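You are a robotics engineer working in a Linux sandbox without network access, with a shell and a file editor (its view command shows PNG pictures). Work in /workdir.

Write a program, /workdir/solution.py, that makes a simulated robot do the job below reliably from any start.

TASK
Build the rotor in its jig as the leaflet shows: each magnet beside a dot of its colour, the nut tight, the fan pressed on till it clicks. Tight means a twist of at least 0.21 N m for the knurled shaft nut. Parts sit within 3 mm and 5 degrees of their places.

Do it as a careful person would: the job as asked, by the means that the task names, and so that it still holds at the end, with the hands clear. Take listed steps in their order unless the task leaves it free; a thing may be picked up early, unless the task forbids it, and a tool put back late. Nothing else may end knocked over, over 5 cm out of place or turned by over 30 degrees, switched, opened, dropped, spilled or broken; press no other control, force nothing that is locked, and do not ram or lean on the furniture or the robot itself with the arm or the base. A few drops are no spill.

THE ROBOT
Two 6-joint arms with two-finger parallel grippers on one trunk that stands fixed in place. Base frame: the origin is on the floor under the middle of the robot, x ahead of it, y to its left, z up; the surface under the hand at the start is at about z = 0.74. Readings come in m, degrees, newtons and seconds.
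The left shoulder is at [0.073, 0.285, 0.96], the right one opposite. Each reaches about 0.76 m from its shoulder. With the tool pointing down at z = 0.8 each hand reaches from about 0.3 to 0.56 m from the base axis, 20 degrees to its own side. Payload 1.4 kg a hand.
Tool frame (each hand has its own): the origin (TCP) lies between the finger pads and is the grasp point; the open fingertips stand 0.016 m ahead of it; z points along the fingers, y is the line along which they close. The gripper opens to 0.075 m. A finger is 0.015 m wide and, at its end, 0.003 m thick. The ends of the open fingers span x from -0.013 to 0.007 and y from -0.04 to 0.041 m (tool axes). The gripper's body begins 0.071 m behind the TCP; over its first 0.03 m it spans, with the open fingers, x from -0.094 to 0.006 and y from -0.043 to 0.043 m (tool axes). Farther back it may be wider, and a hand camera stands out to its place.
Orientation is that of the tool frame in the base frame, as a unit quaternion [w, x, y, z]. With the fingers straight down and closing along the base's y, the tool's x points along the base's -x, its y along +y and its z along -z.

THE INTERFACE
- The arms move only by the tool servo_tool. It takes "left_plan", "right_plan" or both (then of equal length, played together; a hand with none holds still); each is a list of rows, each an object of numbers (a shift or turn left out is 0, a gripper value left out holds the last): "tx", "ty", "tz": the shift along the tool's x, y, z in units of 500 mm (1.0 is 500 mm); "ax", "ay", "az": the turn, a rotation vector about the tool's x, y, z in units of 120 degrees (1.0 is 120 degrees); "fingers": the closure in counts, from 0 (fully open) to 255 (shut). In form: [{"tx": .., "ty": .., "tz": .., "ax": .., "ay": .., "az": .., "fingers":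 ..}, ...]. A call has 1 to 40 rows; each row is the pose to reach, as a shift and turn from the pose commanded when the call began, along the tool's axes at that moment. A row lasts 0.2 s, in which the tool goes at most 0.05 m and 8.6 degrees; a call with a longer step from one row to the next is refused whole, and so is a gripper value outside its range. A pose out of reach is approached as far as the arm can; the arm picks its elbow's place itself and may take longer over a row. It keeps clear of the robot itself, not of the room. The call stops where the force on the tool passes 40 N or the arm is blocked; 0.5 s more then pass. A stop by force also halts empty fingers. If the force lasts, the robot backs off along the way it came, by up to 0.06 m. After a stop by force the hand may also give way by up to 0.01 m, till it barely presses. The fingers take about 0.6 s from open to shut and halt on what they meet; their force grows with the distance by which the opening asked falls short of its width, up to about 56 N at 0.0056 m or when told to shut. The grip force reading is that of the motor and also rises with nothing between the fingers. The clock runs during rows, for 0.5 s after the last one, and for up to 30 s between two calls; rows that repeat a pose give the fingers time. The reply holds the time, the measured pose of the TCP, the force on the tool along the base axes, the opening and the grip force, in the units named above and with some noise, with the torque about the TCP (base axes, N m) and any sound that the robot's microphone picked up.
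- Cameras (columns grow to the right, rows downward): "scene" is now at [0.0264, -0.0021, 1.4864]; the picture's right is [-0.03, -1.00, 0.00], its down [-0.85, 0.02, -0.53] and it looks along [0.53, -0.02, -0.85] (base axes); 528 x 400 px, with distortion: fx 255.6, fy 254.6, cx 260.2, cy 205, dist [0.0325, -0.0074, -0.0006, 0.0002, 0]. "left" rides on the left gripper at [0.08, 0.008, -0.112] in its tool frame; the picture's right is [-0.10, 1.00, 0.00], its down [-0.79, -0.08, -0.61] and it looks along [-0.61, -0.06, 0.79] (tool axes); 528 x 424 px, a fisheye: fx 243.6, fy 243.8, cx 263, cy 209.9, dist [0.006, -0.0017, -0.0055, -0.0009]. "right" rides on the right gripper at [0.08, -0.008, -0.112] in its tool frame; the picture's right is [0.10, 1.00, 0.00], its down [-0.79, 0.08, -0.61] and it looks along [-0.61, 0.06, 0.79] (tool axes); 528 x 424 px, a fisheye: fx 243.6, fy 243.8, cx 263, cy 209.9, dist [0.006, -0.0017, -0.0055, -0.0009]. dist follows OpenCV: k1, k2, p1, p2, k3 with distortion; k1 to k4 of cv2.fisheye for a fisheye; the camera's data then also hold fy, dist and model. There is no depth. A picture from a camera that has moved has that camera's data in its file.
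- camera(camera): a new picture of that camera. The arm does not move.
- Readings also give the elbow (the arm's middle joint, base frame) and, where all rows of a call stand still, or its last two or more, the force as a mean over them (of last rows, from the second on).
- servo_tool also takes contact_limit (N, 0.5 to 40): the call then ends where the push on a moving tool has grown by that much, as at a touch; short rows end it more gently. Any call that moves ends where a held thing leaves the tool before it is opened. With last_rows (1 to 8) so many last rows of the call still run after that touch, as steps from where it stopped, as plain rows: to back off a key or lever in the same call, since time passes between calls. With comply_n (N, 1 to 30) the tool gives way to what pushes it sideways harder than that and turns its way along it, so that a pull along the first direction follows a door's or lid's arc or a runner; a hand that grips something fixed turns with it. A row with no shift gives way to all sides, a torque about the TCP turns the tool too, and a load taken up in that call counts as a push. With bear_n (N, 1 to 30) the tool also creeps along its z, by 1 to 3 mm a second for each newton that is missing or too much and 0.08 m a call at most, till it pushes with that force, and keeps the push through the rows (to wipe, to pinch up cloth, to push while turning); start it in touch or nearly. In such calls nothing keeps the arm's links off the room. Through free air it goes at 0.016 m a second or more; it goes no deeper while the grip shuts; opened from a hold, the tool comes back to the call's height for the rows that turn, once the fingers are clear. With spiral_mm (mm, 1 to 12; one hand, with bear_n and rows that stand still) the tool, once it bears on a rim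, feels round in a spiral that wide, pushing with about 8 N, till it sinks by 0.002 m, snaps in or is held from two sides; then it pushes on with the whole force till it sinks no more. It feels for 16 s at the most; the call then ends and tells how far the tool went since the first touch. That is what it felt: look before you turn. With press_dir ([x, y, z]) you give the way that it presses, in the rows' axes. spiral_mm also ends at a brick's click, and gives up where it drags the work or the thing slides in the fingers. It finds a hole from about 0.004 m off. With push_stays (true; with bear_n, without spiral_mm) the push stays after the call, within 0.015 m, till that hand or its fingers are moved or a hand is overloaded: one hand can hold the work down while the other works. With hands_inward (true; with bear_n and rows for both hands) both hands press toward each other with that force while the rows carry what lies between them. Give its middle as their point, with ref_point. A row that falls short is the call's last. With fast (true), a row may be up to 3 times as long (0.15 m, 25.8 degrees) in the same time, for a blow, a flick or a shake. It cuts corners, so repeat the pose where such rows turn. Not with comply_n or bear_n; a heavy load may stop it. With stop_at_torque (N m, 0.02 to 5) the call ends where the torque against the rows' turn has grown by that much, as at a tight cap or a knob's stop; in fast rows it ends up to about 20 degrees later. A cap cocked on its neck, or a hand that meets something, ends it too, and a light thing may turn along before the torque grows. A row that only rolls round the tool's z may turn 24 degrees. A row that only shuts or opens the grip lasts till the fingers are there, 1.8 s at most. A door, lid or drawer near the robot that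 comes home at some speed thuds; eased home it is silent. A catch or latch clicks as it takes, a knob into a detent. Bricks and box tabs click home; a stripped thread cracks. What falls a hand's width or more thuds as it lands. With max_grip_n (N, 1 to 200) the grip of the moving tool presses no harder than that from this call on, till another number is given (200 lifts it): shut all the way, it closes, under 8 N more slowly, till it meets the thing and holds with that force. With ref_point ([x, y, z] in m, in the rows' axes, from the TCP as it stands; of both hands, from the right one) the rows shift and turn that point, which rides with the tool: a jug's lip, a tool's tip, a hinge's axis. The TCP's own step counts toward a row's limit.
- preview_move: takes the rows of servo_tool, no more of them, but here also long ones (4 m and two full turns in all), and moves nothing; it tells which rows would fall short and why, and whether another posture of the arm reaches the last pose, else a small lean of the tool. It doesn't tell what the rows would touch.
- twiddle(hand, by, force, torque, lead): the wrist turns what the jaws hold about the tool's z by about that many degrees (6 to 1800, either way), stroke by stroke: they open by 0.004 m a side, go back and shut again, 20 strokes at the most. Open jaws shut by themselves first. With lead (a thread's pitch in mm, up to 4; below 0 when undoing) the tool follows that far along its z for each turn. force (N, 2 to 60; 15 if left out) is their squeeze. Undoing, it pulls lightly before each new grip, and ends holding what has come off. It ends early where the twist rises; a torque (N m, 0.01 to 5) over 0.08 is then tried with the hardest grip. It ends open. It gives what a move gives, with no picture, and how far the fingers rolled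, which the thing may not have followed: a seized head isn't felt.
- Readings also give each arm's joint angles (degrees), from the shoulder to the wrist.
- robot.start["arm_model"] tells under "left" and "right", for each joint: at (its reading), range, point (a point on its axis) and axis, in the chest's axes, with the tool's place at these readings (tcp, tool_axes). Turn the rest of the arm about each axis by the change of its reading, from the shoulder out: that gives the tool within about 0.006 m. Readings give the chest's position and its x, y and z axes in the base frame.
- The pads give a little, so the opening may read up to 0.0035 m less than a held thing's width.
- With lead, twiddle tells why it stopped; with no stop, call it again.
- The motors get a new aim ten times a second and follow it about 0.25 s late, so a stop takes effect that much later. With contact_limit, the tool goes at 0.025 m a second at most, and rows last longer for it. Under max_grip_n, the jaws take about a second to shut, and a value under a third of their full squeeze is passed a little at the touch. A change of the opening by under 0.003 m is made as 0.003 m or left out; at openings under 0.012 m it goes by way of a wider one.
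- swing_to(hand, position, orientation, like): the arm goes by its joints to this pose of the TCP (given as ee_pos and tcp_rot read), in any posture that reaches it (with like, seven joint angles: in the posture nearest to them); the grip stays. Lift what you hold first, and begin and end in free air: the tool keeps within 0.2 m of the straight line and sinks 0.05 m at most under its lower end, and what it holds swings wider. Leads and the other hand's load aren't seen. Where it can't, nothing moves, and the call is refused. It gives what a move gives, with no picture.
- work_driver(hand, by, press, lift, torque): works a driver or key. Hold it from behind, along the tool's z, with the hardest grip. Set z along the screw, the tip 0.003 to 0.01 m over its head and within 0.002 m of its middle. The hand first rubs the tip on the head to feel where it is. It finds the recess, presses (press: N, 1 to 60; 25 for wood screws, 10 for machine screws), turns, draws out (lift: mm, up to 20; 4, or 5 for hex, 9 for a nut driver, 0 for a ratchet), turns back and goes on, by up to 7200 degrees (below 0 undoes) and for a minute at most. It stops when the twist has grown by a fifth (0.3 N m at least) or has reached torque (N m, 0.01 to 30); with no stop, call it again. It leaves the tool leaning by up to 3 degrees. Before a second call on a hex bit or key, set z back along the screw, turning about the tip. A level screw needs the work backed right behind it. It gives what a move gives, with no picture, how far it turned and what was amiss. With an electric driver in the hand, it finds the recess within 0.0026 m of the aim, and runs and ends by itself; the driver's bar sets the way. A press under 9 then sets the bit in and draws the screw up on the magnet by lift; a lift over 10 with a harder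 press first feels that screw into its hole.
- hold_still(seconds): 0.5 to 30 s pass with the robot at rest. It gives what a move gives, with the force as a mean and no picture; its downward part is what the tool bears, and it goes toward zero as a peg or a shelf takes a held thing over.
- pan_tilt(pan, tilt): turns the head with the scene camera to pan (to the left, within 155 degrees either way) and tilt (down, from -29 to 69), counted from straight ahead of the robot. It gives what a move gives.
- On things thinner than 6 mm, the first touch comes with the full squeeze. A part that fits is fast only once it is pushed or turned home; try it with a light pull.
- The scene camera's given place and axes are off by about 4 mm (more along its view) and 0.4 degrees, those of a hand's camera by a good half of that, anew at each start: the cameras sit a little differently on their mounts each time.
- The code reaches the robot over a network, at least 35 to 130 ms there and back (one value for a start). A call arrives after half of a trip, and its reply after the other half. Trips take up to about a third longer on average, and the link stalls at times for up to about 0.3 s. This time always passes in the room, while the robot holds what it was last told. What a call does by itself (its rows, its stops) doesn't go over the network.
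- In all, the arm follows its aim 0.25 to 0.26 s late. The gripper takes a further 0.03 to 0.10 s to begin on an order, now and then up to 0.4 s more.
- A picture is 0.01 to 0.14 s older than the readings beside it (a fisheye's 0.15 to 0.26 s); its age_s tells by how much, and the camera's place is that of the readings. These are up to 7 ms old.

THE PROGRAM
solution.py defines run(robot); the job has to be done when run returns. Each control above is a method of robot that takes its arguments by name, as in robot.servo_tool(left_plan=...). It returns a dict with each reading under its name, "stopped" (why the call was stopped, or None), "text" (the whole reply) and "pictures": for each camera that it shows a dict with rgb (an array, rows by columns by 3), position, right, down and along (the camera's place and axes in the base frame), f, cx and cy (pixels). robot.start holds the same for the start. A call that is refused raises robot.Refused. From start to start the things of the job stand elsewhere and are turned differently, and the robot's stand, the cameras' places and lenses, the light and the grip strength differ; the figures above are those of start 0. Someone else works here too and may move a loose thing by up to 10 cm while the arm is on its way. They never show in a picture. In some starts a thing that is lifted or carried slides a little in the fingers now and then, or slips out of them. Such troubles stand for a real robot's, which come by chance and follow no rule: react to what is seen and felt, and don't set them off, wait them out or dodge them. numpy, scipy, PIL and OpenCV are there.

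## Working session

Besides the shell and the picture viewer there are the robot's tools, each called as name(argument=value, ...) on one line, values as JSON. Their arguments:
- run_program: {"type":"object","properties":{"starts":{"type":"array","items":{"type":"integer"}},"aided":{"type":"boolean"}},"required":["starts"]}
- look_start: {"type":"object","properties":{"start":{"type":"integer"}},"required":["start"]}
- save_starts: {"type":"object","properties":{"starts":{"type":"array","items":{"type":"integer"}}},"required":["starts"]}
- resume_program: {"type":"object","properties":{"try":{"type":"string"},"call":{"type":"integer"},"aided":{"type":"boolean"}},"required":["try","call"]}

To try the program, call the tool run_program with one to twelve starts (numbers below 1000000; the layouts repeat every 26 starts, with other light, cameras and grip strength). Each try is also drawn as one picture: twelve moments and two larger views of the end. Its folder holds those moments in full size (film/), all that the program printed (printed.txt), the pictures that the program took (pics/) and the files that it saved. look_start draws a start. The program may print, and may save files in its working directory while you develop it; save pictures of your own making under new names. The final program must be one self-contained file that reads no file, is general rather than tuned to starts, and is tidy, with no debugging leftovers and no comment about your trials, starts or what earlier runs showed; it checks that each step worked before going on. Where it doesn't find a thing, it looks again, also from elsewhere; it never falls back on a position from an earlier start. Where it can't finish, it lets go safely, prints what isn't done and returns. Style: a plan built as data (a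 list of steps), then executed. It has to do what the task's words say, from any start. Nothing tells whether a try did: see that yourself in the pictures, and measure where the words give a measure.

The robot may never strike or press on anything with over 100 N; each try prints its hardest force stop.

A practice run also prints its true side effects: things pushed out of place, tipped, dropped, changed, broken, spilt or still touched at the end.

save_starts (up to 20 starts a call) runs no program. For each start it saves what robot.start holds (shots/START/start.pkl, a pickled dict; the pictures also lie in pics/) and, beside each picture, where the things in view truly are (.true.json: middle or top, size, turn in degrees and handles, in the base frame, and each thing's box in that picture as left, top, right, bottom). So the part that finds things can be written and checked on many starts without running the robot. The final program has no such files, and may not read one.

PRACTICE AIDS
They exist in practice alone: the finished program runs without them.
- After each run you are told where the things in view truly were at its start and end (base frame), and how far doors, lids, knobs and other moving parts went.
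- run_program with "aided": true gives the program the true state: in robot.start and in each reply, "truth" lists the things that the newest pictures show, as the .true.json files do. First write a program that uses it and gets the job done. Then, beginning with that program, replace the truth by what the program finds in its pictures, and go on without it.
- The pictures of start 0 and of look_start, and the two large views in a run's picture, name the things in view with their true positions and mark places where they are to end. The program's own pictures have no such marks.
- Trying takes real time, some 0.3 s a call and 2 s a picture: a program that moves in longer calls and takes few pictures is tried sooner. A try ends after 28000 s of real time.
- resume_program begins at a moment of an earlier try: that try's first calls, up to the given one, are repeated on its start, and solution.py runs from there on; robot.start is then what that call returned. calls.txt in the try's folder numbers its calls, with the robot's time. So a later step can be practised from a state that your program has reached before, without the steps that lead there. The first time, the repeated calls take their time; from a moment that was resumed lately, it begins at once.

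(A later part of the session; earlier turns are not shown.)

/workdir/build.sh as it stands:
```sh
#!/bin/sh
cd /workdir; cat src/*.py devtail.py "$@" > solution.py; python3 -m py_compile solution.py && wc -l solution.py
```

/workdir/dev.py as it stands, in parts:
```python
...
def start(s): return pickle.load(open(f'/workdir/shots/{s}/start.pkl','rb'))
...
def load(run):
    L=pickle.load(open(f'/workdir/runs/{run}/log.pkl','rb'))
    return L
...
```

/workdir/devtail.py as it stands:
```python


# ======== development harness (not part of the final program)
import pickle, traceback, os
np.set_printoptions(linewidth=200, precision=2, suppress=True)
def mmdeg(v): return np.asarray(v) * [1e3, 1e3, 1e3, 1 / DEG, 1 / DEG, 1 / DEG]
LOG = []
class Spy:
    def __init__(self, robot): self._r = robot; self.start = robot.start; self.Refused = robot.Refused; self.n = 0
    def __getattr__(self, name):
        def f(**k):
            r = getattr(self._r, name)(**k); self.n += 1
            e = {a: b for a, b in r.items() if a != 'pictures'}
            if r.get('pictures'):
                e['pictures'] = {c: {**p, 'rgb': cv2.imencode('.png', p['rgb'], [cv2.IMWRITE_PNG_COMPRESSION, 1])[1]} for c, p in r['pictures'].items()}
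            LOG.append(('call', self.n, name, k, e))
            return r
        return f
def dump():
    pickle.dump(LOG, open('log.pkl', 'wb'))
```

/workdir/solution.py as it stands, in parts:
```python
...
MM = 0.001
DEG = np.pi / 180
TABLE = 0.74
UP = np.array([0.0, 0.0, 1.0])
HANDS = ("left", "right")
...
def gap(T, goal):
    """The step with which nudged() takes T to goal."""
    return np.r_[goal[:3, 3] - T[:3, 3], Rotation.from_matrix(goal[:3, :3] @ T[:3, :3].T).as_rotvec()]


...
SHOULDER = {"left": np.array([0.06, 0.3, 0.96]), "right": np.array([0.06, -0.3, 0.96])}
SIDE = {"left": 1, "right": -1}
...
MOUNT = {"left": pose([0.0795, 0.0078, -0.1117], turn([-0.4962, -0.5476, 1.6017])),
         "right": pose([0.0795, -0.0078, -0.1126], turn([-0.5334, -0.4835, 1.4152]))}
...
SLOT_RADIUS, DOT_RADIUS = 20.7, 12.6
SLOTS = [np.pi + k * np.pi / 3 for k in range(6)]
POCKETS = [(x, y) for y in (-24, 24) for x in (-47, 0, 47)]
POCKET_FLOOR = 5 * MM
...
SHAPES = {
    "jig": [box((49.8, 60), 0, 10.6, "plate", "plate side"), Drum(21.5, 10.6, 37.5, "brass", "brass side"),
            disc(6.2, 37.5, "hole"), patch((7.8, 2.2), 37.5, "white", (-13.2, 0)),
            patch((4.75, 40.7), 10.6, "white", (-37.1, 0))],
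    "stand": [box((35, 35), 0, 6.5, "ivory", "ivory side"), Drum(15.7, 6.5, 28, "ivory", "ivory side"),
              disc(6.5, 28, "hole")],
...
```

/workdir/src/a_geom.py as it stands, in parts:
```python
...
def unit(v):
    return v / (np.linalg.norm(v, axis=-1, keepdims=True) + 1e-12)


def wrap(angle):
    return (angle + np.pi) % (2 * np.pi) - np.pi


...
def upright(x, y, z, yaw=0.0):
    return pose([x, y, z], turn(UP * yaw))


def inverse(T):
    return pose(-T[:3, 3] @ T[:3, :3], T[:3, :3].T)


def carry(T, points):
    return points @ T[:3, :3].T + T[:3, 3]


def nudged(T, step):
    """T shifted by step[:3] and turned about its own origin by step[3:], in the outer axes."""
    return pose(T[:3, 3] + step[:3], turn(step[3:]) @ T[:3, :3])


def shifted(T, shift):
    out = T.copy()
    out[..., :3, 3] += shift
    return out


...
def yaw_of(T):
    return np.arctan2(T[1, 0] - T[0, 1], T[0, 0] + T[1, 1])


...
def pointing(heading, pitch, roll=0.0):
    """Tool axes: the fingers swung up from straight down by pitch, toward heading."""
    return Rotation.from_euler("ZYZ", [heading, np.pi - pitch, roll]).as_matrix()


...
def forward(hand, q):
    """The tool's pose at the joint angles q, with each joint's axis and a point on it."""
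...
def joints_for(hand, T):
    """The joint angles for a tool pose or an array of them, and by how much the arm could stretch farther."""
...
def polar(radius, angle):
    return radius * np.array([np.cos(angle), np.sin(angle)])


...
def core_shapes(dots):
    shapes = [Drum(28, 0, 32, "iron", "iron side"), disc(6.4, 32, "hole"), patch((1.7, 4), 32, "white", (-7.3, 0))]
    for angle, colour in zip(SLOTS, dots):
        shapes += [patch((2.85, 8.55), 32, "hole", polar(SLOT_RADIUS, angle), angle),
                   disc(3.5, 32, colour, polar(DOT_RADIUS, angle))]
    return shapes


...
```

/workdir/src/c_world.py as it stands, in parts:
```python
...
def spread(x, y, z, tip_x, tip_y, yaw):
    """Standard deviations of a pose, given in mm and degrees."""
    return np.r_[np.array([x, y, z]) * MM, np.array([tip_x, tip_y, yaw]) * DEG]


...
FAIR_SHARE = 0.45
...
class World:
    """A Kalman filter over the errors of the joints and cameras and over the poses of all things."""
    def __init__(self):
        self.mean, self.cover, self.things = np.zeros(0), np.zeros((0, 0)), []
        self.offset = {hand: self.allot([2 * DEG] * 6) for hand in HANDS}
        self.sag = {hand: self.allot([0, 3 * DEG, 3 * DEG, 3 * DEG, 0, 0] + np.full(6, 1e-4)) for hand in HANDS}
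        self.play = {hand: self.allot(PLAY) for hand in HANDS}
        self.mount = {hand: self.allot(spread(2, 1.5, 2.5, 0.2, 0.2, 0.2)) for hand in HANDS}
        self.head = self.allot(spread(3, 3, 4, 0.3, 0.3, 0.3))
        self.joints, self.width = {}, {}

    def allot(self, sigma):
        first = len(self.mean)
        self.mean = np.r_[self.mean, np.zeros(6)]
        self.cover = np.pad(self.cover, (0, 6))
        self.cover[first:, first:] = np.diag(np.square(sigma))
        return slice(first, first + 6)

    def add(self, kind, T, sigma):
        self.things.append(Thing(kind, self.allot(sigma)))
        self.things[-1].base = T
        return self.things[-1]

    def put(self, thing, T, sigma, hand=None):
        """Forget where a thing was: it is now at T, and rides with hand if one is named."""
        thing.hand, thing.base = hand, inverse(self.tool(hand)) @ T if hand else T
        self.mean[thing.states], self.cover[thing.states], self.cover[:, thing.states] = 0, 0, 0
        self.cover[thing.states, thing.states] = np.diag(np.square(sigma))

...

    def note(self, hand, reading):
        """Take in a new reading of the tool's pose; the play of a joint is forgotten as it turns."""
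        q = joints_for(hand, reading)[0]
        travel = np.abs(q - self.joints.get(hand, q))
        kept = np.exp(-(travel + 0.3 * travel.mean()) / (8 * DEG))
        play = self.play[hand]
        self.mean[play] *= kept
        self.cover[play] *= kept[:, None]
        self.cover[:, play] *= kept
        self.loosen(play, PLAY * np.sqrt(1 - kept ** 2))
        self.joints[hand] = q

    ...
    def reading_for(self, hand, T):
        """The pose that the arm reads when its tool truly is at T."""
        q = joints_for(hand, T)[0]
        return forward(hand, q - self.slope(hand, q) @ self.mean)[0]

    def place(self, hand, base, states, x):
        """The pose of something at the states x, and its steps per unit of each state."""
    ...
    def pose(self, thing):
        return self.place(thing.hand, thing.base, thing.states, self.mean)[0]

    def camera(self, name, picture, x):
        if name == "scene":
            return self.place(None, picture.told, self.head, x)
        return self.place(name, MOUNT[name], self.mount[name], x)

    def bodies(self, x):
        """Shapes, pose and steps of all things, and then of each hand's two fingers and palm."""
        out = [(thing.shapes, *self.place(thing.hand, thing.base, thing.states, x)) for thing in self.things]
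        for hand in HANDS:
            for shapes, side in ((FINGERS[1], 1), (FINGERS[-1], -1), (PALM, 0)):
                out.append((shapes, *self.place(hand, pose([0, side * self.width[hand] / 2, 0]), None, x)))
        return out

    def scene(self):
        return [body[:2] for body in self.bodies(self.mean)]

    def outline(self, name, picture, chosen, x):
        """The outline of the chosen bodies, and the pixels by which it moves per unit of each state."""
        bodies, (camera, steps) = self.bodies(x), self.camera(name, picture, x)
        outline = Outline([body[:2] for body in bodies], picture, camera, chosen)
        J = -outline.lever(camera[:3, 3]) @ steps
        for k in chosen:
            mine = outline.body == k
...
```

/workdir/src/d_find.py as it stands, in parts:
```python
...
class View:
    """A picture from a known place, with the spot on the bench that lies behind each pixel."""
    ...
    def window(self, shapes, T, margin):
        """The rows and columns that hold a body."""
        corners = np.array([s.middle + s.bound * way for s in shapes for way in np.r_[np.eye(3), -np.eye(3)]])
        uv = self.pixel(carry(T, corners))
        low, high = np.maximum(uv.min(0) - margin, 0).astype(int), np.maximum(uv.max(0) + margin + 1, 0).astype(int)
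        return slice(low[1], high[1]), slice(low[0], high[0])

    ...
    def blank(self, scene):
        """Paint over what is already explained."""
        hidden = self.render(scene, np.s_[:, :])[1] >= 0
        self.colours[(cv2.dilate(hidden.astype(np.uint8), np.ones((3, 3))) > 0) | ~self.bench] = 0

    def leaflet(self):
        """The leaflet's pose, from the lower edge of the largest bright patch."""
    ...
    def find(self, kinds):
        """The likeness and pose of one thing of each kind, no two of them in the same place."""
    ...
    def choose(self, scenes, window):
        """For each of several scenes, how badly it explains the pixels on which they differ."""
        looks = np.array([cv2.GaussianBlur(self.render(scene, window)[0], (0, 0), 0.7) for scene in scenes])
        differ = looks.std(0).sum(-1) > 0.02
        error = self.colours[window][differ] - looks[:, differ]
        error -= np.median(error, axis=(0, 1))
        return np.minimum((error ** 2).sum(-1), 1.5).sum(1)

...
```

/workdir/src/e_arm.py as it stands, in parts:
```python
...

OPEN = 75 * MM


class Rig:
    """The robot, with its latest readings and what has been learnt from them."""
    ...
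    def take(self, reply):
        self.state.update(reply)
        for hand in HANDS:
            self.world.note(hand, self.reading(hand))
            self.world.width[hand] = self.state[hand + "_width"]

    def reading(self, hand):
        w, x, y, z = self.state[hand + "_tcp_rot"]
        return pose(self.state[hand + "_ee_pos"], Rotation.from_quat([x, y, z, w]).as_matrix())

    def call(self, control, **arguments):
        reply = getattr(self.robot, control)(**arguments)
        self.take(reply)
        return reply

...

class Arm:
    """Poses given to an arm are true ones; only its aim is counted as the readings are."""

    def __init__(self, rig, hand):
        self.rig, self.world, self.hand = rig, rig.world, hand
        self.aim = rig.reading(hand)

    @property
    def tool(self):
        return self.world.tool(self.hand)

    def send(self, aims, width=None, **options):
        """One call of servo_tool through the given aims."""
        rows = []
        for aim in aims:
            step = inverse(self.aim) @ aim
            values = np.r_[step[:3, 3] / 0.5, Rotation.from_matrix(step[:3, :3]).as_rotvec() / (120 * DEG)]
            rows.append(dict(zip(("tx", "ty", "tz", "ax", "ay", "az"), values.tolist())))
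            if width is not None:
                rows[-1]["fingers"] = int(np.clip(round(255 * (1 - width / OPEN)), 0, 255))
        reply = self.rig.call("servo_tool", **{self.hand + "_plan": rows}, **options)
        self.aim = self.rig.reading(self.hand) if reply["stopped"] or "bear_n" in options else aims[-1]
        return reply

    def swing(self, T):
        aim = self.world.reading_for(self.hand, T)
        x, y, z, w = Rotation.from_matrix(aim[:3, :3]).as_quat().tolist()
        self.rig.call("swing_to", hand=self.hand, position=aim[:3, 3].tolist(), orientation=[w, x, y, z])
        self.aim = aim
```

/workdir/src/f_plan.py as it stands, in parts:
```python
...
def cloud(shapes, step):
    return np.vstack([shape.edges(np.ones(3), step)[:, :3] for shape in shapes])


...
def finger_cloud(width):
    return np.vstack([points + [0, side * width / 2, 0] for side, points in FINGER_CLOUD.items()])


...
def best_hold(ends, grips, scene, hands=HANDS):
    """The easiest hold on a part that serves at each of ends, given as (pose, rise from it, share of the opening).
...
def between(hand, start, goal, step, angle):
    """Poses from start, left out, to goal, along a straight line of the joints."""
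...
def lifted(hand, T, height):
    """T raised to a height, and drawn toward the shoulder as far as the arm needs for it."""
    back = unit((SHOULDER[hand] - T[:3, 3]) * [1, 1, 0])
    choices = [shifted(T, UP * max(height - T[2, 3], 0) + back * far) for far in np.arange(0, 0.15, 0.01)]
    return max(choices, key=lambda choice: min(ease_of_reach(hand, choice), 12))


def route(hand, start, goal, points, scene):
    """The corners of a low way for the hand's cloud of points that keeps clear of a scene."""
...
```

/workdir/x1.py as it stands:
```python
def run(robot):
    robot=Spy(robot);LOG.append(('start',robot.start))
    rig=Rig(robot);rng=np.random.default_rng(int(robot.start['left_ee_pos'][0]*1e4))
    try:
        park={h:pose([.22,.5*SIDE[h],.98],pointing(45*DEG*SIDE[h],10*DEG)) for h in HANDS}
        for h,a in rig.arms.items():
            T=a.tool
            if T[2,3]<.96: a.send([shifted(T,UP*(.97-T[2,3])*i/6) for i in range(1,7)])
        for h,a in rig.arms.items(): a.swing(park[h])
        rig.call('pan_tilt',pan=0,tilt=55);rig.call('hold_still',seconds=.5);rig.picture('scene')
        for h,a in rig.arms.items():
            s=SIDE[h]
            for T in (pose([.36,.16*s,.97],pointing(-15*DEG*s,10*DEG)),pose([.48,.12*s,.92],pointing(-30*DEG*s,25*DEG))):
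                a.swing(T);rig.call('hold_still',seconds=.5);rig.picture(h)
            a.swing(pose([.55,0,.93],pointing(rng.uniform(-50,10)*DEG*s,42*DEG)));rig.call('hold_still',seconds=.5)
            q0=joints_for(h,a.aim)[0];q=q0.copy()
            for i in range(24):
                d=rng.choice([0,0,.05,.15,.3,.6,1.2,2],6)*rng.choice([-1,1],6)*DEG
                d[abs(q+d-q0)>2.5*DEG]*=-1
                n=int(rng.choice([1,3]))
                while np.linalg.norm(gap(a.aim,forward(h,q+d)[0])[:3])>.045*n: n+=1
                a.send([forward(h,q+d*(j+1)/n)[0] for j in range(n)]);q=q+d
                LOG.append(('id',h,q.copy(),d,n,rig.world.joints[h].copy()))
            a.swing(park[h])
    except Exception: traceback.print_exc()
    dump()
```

```bash
cd /workdir; python3 - <<'E'
s=open('src/c_world.py').read()
a=s.index("    def put(");b=s.index("    def note(")
s=s[:a]+'''    def put(self, thing, T, sigma, hand=None, about=None):
        """Forget where a thing was: it is now at T, and rides with hand if one is named."""
        thing.hand, thing.base = hand, inverse(self.tool(hand)) @ T if hand else T
        self.mean[thing.states], self.cover[thing.states], self.cover[:, thing.states] = 0, 0, 0
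        self.doubt(thing, sigma, about)

    def doubt(self, thing, sigma, about=None):
        """Allow for an unknown move of a thing, along and about the axes of the pose about."""
        if about is not None and thing.hand:
            about = inverse(self.tool(thing.hand)) @ about
        about = pose(thing.base[:3, 3]) if about is None else about
        root = np.kron(np.eye(2), about[:3, :3])
        root[:3, 3:] = np.cross(about[:3, :3].T, thing.base[:3, 3] - about[:3, 3]).T
        self.cover[thing.states, thing.states] += root * np.square(sigma) @ root.T

    def loosen(self, states, sigma):
        self.cover[states, states] += np.diag(np.square(sigma))

'''+s[b:]
s=s.replace("self.head = self.allot(spread(3, 3, 4, 0.3, 0.3, 0.3))","self.head = self.allot(spread(3, 3, 4, 0.4, 0.4, 0.4))")
s=s.replace('''    def scene(self):
        return [body[:2] for body in self.bodies(self.mean)]
''','''    def scene(self):
        return [body[:2] for body in self.bodies(self.mean)]

    def standing(self, *but):
        return [(thing.shapes, thing.base) for thing in self.things if not thing.hand and thing not in but]

    def view(self, name, picture):
        return View(picture, self.camera(name, picture, self.mean)[0])
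''')
open('src/c_world.py','w').write(s)

s=open('src/e_arm.py').read()
a=s.index("class Arm:")
s=s[:a]+'''class Arm:
    """Poses given to an arm are true ones; only its aim is counted as the readings are."""

    def __init__(self, rig, hand):
        self.rig, self.world, self.hand = rig, rig.world, hand
        self.aim, self.aim_known, self.held = rig.reading(hand), False, None

    @property
    def tool(self):
        return self.world.tool(self.hand)

    @property
    def width(self):
        return self.world.width[self.hand]

    def send(self, aims, width=None, **options):
        """One call of servo_tool through the given aims."""
        rows = []
        for aim in aims:
            step = inverse(self.aim) @ aim
            values = np.r_[step[:3, 3] / 0.5, Rotation.from_matrix(step[:3, :3]).as_rotvec() / (120 * DEG)]
            rows.append(dict(zip(("tx", "ty", "tz", "ax", "ay", "az"), values.tolist())))
            if width is not None:
                rows[-1]["fingers"] = int(np.clip(round(255 * (1 - width / OPEN)), 0, 255))
        reply = self.rig.call("servo_tool", **{self.hand + "_plan": rows}, **options)
        self.aim = aims[-1]
        if reply["stopped"] or "bear_n" in options:
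            self.aim, self.aim_known = self.rig.reading(self.hand), False
        return reply

    def grip(self, width, force=200):
        return self.send([self.aim], width, max_grip_n=force)

    def find_aim(self):
        """After a stop the robot's own aim is not known: set it anew, where the arm stands."""
        if not self.aim_known:
            self.aim, self.aim_known = self.rig.reading(self.hand), True
            self.rig.call("swing_to", hand=self.hand, position=self.aim[:3, 3].tolist(),
                          orientation=self.rig.state[self.hand + "_tcp_rot"],
                          like=self.rig.state[self.hand + "_joint angles"])

    def aim_for(self, goal):
        """The aim that leaves the tool at goal, though friction makes each joint stop short."""
        q = joints_for(self.hand, self.world.reading_for(self.hand, goal))[0]
        return forward(self.hand, q + FRICTION * np.tanh((q - self.world.joints[self.hand]) / (0.5 * DEG)))[0]

    def line(self, goal, step=12 * MM, **options):
        whole = gap(self.aim, self.aim_for(goal))
        count = int(max(np.linalg.norm(whole[:3]) / step, np.linalg.norm(whole[3:]) / (5 * DEG))) + 1
        return self.send([nudged(self.aim, whole * (i + 1) / count) for i in range(count)], **options)

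    def travel(self, goal):
        """Go through free air, round whatever stands in the way."""
        self.find_aim()
        points = np.vstack([finger_cloud(self.width), BODY_CLOUD])
        if self.held:
            points = np.vstack([points, carry(self.held.base, cloud(self.held.shapes, 8 * MM))])
        for corner in route(self.hand, self.tool, goal, points, self.world.standing()):
            aims = between(self.hand, self.aim, self.aim_for(corner), 35 * MM, 7.5 * DEG)
            for part in np.array_split(aims, len(aims) // 16 + 1):
                self.send(list(part))

    def settle(self, goal, point, within, tries=10):
        """Bring the tool to goal, so that a point given in its axes is within (across, up, tilt) of its place."""
        for _ in range(tries):
            tool = self.tool
            miss, twist = carry(goal, point) - carry(tool, point), gap(tool, goal)[3:]
            if (np.array([np.linalg.norm(miss[:2]), abs(miss[2]), np.linalg.norm(twist)]) < within).all():
                return True
            if np.linalg.norm(twist) > within[2]:
                self.line(goal)
            else:
                self.send([shifted(self.aim, 0.6 * miss)])
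        return False
'''
s=s.replace("OPEN = 75 * MM\n","OPEN = 75 * MM\nFRICTION = DEG * np.array([0.05, 0.35, 0, 0.7, 0.6, 0.6])\n")
open('src/e_arm.py','w').write(s)
E
cat > src/g_job.py <<'E'


# ---------------------------------------------------------------- the work

ANY_HEADING = DEG * np.arange(-180, 180, 5)
RESTING = spread(1, 1, 0.1, 0.1, 0.1, 2)


class Trouble(Exception):
    """A step didn't go as it should."""


def level_axes(tool):
    """A level pose at the finger pads, with y along the line on which they close."""
    return upright(*carry(tool, PAD), np.arctan2(-tool[0, 1], tool[1, 1]))


def backed(tool, far):
    return shifted(tool, far * unit(UP * 0.4 - tool[:3, 2]))


class Job:
    def __init__(self, robot):
        self.rig = Rig(robot)
        self.world, self.arms = self.rig.world, self.rig.arms
        self.part, self.magnets, self.dots = {}, [], []

    # ---- seeing

    def look(self, camera, **options):
        self.picture = self.rig.picture(camera)
        return self.world.observe(camera, self.picture, **options)

    def park(self, *hands):
        for hand in hands:
            if np.linalg.norm(gap(self.arms[hand].tool, PARKED[hand])[:3]) > 40 * MM:
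                self.arms[hand].travel(PARKED[hand])

    def survey(self):
        """Find everything with the head's camera, then learn each arm's errors from its own camera."""
        for arm in self.arms.values():
            arm.line(shifted(arm.tool, UP * max(0.97 - arm.tool[2, 3], 0)), 30 * MM)
        self.park(*HANDS)
        self.rig.call("pan_tilt", pan=0, tilt=55)
        picture = self.rig.picture("scene")
        view = self.world.view("scene", picture)
        self.world.add("leaflet", view.leaflet(), RESTING)
        for kinds in (("holder", "jig", "stand"), ("fan", "core", "shaft", "ring", "nut")):
            view.blank(self.world.standing())
            for kind, (likeness, T) in view.find(kinds).items():
                self.part[kind] = self.world.add(kind, T, spread(15, 15, 0.1, 0.1, 0.1, 3))
                self.part[kind].shapes = LOOKS[kind][0]
        self.world.observe("scene", picture)
        for hand, arm in self.arms.items():
            arm.travel(pose([0.36, 0.16 * SIDE[hand], 0.97], pointing(-15 * DEG * SIDE[hand], 10 * DEG)))
            self.look(hand, fingers=True)
            arm.travel(pose([0.48, 0.12 * SIDE[hand], 0.93], pointing(-30 * DEG * SIDE[hand], 25 * DEG)))
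            self.look(hand, fingers=True)
            self.park(hand)

    def inspect(self, thing, slant=0.0):
        """Look down at a thing from near by; gives the view."""
        centre = self.world.pose(thing)[:3, 3]
        hand = min(HANDS, key=lambda h: np.linalg.norm(centre - SHOULDER[h]))
        out = centre - SHOULDER[hand]
        R = pointing(np.arctan2(out[1], out[0]) + slant, 15 * DEG)
        self.park(*set(HANDS) - {hand})
        self.arms[hand].travel(lifted(hand, pose(centre - R @ [0.04, 0, 0], R), 0.9))
        if self.look(hand).get(thing, 0) < FAIR_SHARE:
            raise Trouble(f"the {thing.kind} isn't where it was")
        return self.world.view(hand, self.picture)

    def read_mark(self, thing):
        """Find how a shaft or core is turned, from its white mark."""
        shapes = core_shapes(["purple"] * 6) if thing.kind == "core" else SHAPES["shaft"]
        yaws = DEG * np.arange(-180, 180, 4)
        for slant in (0, 50 * DEG, -50 * DEG):
            view, at = self.inspect(thing, slant), self.world.pose(thing)[:3, 3]
            misfit = view.choose([[(shapes, upright(*at, yaw))] for yaw in yaws], view.window(shapes, pose(at), 0))
            best = yaws[misfit.argmin()]
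            rival = misfit[np.abs(wrap(yaws - best)) > 14 * DEG].min()
            if rival - misfit.min() > 0.1 * (np.median(misfit) - misfit.min()) + 1:
                break
        T = upright(*at, best)
        if thing.kind == "core":
            dots = carry(T, np.array([[*polar(DOT_RADIUS, angle), 32] for angle in SLOTS]) * MM)
            self.dots = ["red" if redness > 0 else "blue" for redness in view.redness(dots)]
            shapes = core_shapes(self.dots)
        thing.shapes = shapes
        self.world.put(thing, T, spread(0.7, 0.7, 0.1, 0.1, 0.1, 3))

    def read_magnets(self):
        holder = self.part["holder"]
        view = self.inspect(holder)
        holder.shapes = SHAPES["holder"]
        for x, y in POCKETS:
            T = self.world.pose(holder) @ upright(x * MM, y * MM, POCKET_FLOOR, np.pi / 2)
            redness = np.median(view.redness(carry(T, np.outer([20, 24, 28], UP) * MM)))
            self.magnets.append(self.world.add("red" if redness > 0 else "blue", T, spread(0.7, 0.7, 0.1, 0.7, 0.7, 2)))

    # ---- handling

    def pick(self, thing, hold):
        arm = self.arms[hold.hand]
        self.park(*set(HANDS) - {hold.hand})
        arm.grip(hold.grip.width + hold.grip.room)
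        arm.travel(backed(self.world.pose(thing) @ hold.tool, 55 * MM))
        if self.look(arm.hand).get(thing, 0) < FAIR_SHARE:
            raise Trouble(f"the {thing.kind} isn't where it was")
        arm.line(shifted(self.world.pose(thing) @ hold.tool, UP * 4 * MM))
        self.look(arm.hand)
        arm.settle(self.world.pose(thing) @ hold.tool, PAD, (1 * MM, 1 * MM, 0.8 * DEG))
        self.look(arm.hand)
        arm.grip(0, hold.grip.force)
        if abs(arm.width - hold.grip.width + 1.5 * MM) > 3 * MM:
            raise Trouble(f"the grip missed the {thing.kind}")
        self.attach(arm, thing)
        arm.line(shifted(arm.tool, UP * 20 * MM), 6 * MM)

    def attach(self, arm, thing):
        """The closing fingers centre a part and square it to their pads."""
        tool, T = arm.tool, self.world.pose(thing)
        across, pads = tool[:3, 1], level_axes(tool)
        height = pads[2, 3] - T[2, 3]
        middle, up = carry(T, UP * height), unit(T[:3, 2] - across * (T[:3, 2] @ across))
        front = T[:3, 0]
        if thing in self.magnets:
            front = max((across, -across, np.cross(across, up), np.cross(up, across)), key=lambda way: way @ front)
        front = unit(front - up * (front @ up))
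        T = pose(middle - across * ((middle - tool[:3, 3]) @ across) - up * height, np.c_[front, np.cross(up, front), up])
        self.world.put(thing, T, spread(0.6, 0.3, 0.6, 0.4, 1.5, 0.5 if thing in self.magnets else 2), arm.hand, pads)
        arm.held = thing

    def tool_for(self, arm, T):
        return T @ inverse(arm.held.base)

    def line_up(self, arm, target, point, within):
        """Look and correct till a point of the held part is at its place in the pose that target() gives."""
        for _ in range(4):
            self.look(arm.hand)
            before = arm.tool
            there = arm.settle(self.tool_for(arm, target()), carry(arm.held.base, point), within)
            if there and np.linalg.norm(gap(before, arm.tool)[:3]) < 1.5 * MM:
                break

    def seat(self, height, radius=0.0, angle=0.0):
        """The pose of a place in the jig."""
        return self.world.pose(self.part["jig"]) @ upright(*polar(radius, angle), height, angle)
E
cat >> devtail.py <<'E'
import copy
RIG = [None]
def now(): return RIG[0].robot.n
def desc(T):
    return '(%.1f %.1f %.1f) tilt %.1f,%.1f yaw %.1f' % (*(T[:3, 3] - [0, 0, TABLE]) * 1e3, T[0, 2] / DEG, T[1, 2] / DEG, yaw_of(T) / DEG)
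def wrapm(cls, name, post):
    f = getattr(cls, name)
    def g(self, *a, **k):
        pre = (now() if RIG[0] else 0)
        r = f(self, *a, **k); post(self, r, pre, *a, **k); return r
    setattr(cls, name, g)
_obs = World.observe
def observe(self, name, picture, **k):
    before = pickle.dumps(self); t = time.process_time()
    r = _obs(self, name, picture, **k)
    LOG.append(('obs', now(), name, k, before, pickle.dumps(self)))
    old = pickle.loads(before)
    if name != 'scene': old.note(name, picture.told @ inverse(MOUNT[name]))
    print(' #%d look %s %.1fs' % (now(), name, time.process_time() - t), mmdeg(gap(old.tool(name), self.tool(name))) if name != 'scene' else '',
          ' '.join(f'{k.kind[:2]}{int(v*100)}' for k, v in r.items()),
          *['held %s %s' % (t.kind, mmdeg(gap(old.pose(o), old.tool(t.hand) @ t.base))) for t, o in zip(self.things, old.things) if t.hand])
    return r
World.observe = observe
_settle = Arm.settle
def settle(self, goal, point, within, **k):
    n = now(); r = _settle(self, goal, point, within, **k)
    print(' #%d settle %d calls' % (now(), now() - n), r, (carry(goal, point) - carry(self.tool, point)) * 1e3, gap(self.tool, goal)[3:] / DEG); return r
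Arm.settle = settle
def post_send(self, r, n, aims, width=None, **k):
    h = self.hand; extra = [l for l in r['text'].split('\n') if not l.startswith(('time:', 'left_', 'right_', 'chest', 'head pan'))]
    if r['stopped'] or extra or k:
        print(' #%d send' % now(), h[0], {a: (np.round(b, 2) if a != 'press_dir' else 1) for a, b in k.items()}, 't', r['time'], 'F', r[h + '_force'], 'M', r[h + '_torque'], 'w %.1f' % (r[h + '_width'] * 1e3), 'g', r[h + '_gripper_force'], r['stopped'], extra)
wrapm(Arm, 'send', post_send)
def mark(job, tag=''):
    robot = job.rig.robot; job.rig.robot = None; pic = job.__dict__.pop('picture', None)
    LOG.append(('mark', robot.n, tag, pickle.dumps(job))); job.rig.robot = robot; job.picture = pic
    print('== mark', tag, 'at call', robot.n, 't', job.rig.state['time'])
def begin(robot, run=None, tag=None):
    robot = Spy(robot); LOG.append(('start', {k: v for k, v in robot.start.items() if k != 'pictures'}))
    if run:
        class U(pickle.Unpickler):
            def find_class(self, m, n): return globals()[n] if n in ('Job', 'Rig', 'World', 'Arm', 'Thing', 'Drum', 'Block', 'Hold', 'Grip') else super().find_class(m, n)
        import io
        e = [e for e in pickle.load(open(f'/workdir/runs/{run}/log.pkl', 'rb')) if e[0] == 'mark' and e[2] == tag][-1]
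        job = U(io.BytesIO(e[3])).load(); job.rig.robot = robot; robot.n = e[1]; job.rig.take(robot.start)
    else: job = Job(robot)
    RIG[0] = job.rig
    return job
import sys, types
if __name__ not in sys.modules or not hasattr(sys.modules[__name__], 'World'):
    _m = types.ModuleType('sol'); _m.__dict__.update(globals()); sys.modules['sol'] = _m
    for _c in (Job, Rig, World, Arm, Thing, Drum, Block, Hold, Grip): _c.__module__ = 'sol'
def truth_of(job, *names):
    for t in job.rig.state.get('truth') or []:
        if any(n in t['name'] for n in names): print('   TRUTH', t['name'], t['centre'], 'yaw', t['yaw'], 'tilt', t['tilt'], t['foot_top_z'])
E
cat > x2.py <<'E'
def down(arm): return (arm.tool[:3,:3].T@-UP).tolist()
def run(robot):
    job=begin(robot);w=job.world
    try:
        job.survey();job.read_magnets();job.read_mark(job.part['core']);job.read_mark(job.part['shaft'])
        for t in w.things: print(t.kind,desc(t.base))
        print(job.dots);mark(job,'survey')
        sh=job.part['shaft']
        hold=best_hold([(w.pose(sh),.01,1),(job.seat(5.5*MM),.04,1)],[(GRIPS['shaft'],ANY_HEADING)],w.standing(sh));print(hold[:3])
        job.pick(sh,hold);arm=job.arms[hold.hand];job.look(arm.hand);mark(job,'picked')
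        arm.travel(job.tool_for(arm,job.seat(52*MM)))
        job.line_up(arm,lambda:job.seat(41*MM),np.zeros(3),(.6*MM,1.5*MM,.7*DEG));mark(job,'hover')
        print(desc(inverse(job.seat(-TABLE))@w.pose(sh)))
        arm.send([arm.aim],bear_n=6,spiral_mm=4,press_dir=down(arm));job.look(arm.hand)
        print(desc(inverse(job.seat(-TABLE))@w.pose(sh)))
    except Exception: traceback.print_exc()
    dump()
E
./build.sh x2.py
```

```text
1227 solution.py
```

run_program(starts=[9])

```text
start 9: the program ran to its end; ended at 2 s after 3 calls; force stops 0; side effects: none; picture: runs/010_start9/film.png
truly, at the start (base frame, m): collared shaft middle [0.519, 0.345, 0.797], turned -77.0 degrees; slotted core middle [0.424, 0.107, 0.756], turned -126.0 degrees; brass end ring middle [0.643, 0.009, 0.747], turned -53.0 degrees; red magnet middle [0.394, -0.132, 0.761], turned -84.0 degrees; blue magnet middle [0.399, -0.179, 0.761], turned -84.0 degrees; red magnet middle [0.404, -0.225, 0.761], turned -84.0 degrees; blue magnet middle [0.442, -0.127, 0.761], turned -84.0 degrees; red magnet middle [0.447, -0.174, 0.761], turned -84.0 degrees; blue magnet middle [0.452, -0.22, 0.761], turned -84.0 degrees; knurled shaft nut middle [0.51, -0.173, 0.746], turned -123.0 degrees; cooling fan middle [0.57, -0.314, 0.747], turned 54.0 degrees; shaft holder middle [0.605, 0.14, 0.754], turned -90.0 degrees; magnet holder middle [0.423, -0.176, 0.747], turned -84.0 degrees
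truly, at the end (base frame, m): collared shaft middle [0.519, 0.345, 0.797], turned -77.0 degrees; slotted core middle [0.424, 0.107, 0.756], turned -126.0 degrees; brass end ring middle [0.643, 0.009, 0.747], turned -53.0 degrees; red magnet middle [0.394, -0.132, 0.761], turned -84.0 degrees; blue magnet middle [0.399, -0.179, 0.761], turned -84.0 degrees; red magnet middle [0.404, -0.225, 0.761], turned -84.0 degrees; blue magnet middle [0.442, -0.127, 0.761], turned -84.0 degrees; red magnet middle [0.447, -0.174, 0.761], turned -84.0 degrees; blue magnet middle [0.452, -0.22, 0.761], turned -84.0 degrees; knurled shaft nut middle [0.51, -0.173, 0.746], turned -123.0 degrees; cooling fan middle [0.57, -0.314, 0.747], turned 54.0 degrees; shaft holder middle [0.605, 0.14, 0.754], turned -90.0 degrees; magnet holder middle [0.423, -0.176, 0.747], turned -84.0 degrees
 #1 send l {} t 0.8 F [1.8, -2.0, 0.3] M [-0.01, -0.01, 0.01] w 75.1 g 0.0 None ["left joints allow a turn about the tool's z of: [160.0, -80.0]"]
 #2 send r {} t 1.5 F [0.0, 1.1, 0.1] M [0.0, 0.01, -0.03] w 75.1 g 0.0 None ["right joints allow a turn about the tool's z of: [170.0, -80.0]"]
Traceback (most recent call last):
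  File "solution.py", line 1215, in run
    job.survey();job.read_magnets();job.read_mark(job.part['core']);job.read_mark(job.part['shaft'])
    ~~~~~~~~~~^^
  File "solution.py", line 1030, in survey
    self.park(*HANDS)
    ~~~~~~~~~^^^^^^^^
  File "solution.py", line 1024, in park
    self.arms[hand].travel(PARKED[hand])
    ~~~~~~~~~~~~~~~~~~~~~~^^^^^^^^^^^^^^
  File "solution.py", line 845, in travel
    for corner in route(self.hand, self.tool, goal, points, self.world.standing()):
                  ~~~~~^^^^^^^^^^^^^^^^^^^^^^^^^^^^^^^^^^^^^^^^^^^^^^^^^^^^^^^^^^^
  File "solution.py", line 979, in route
    ends = [(T, min(room(T), 8 * MM) - 2 * MM) for T in (start, goal)]
                    ~~~~^^^
  File "solution.py", line 969, in room
    return min(distances(cloud_there, scene).min(), cloud_there[:, 2].min() - TABLE)
               ~~~~~~~~~~~~~~~~~~~~~~~~~~~~~~~~~^^
ValueError: zero-size array to reduction operation minimum which has no identity
```

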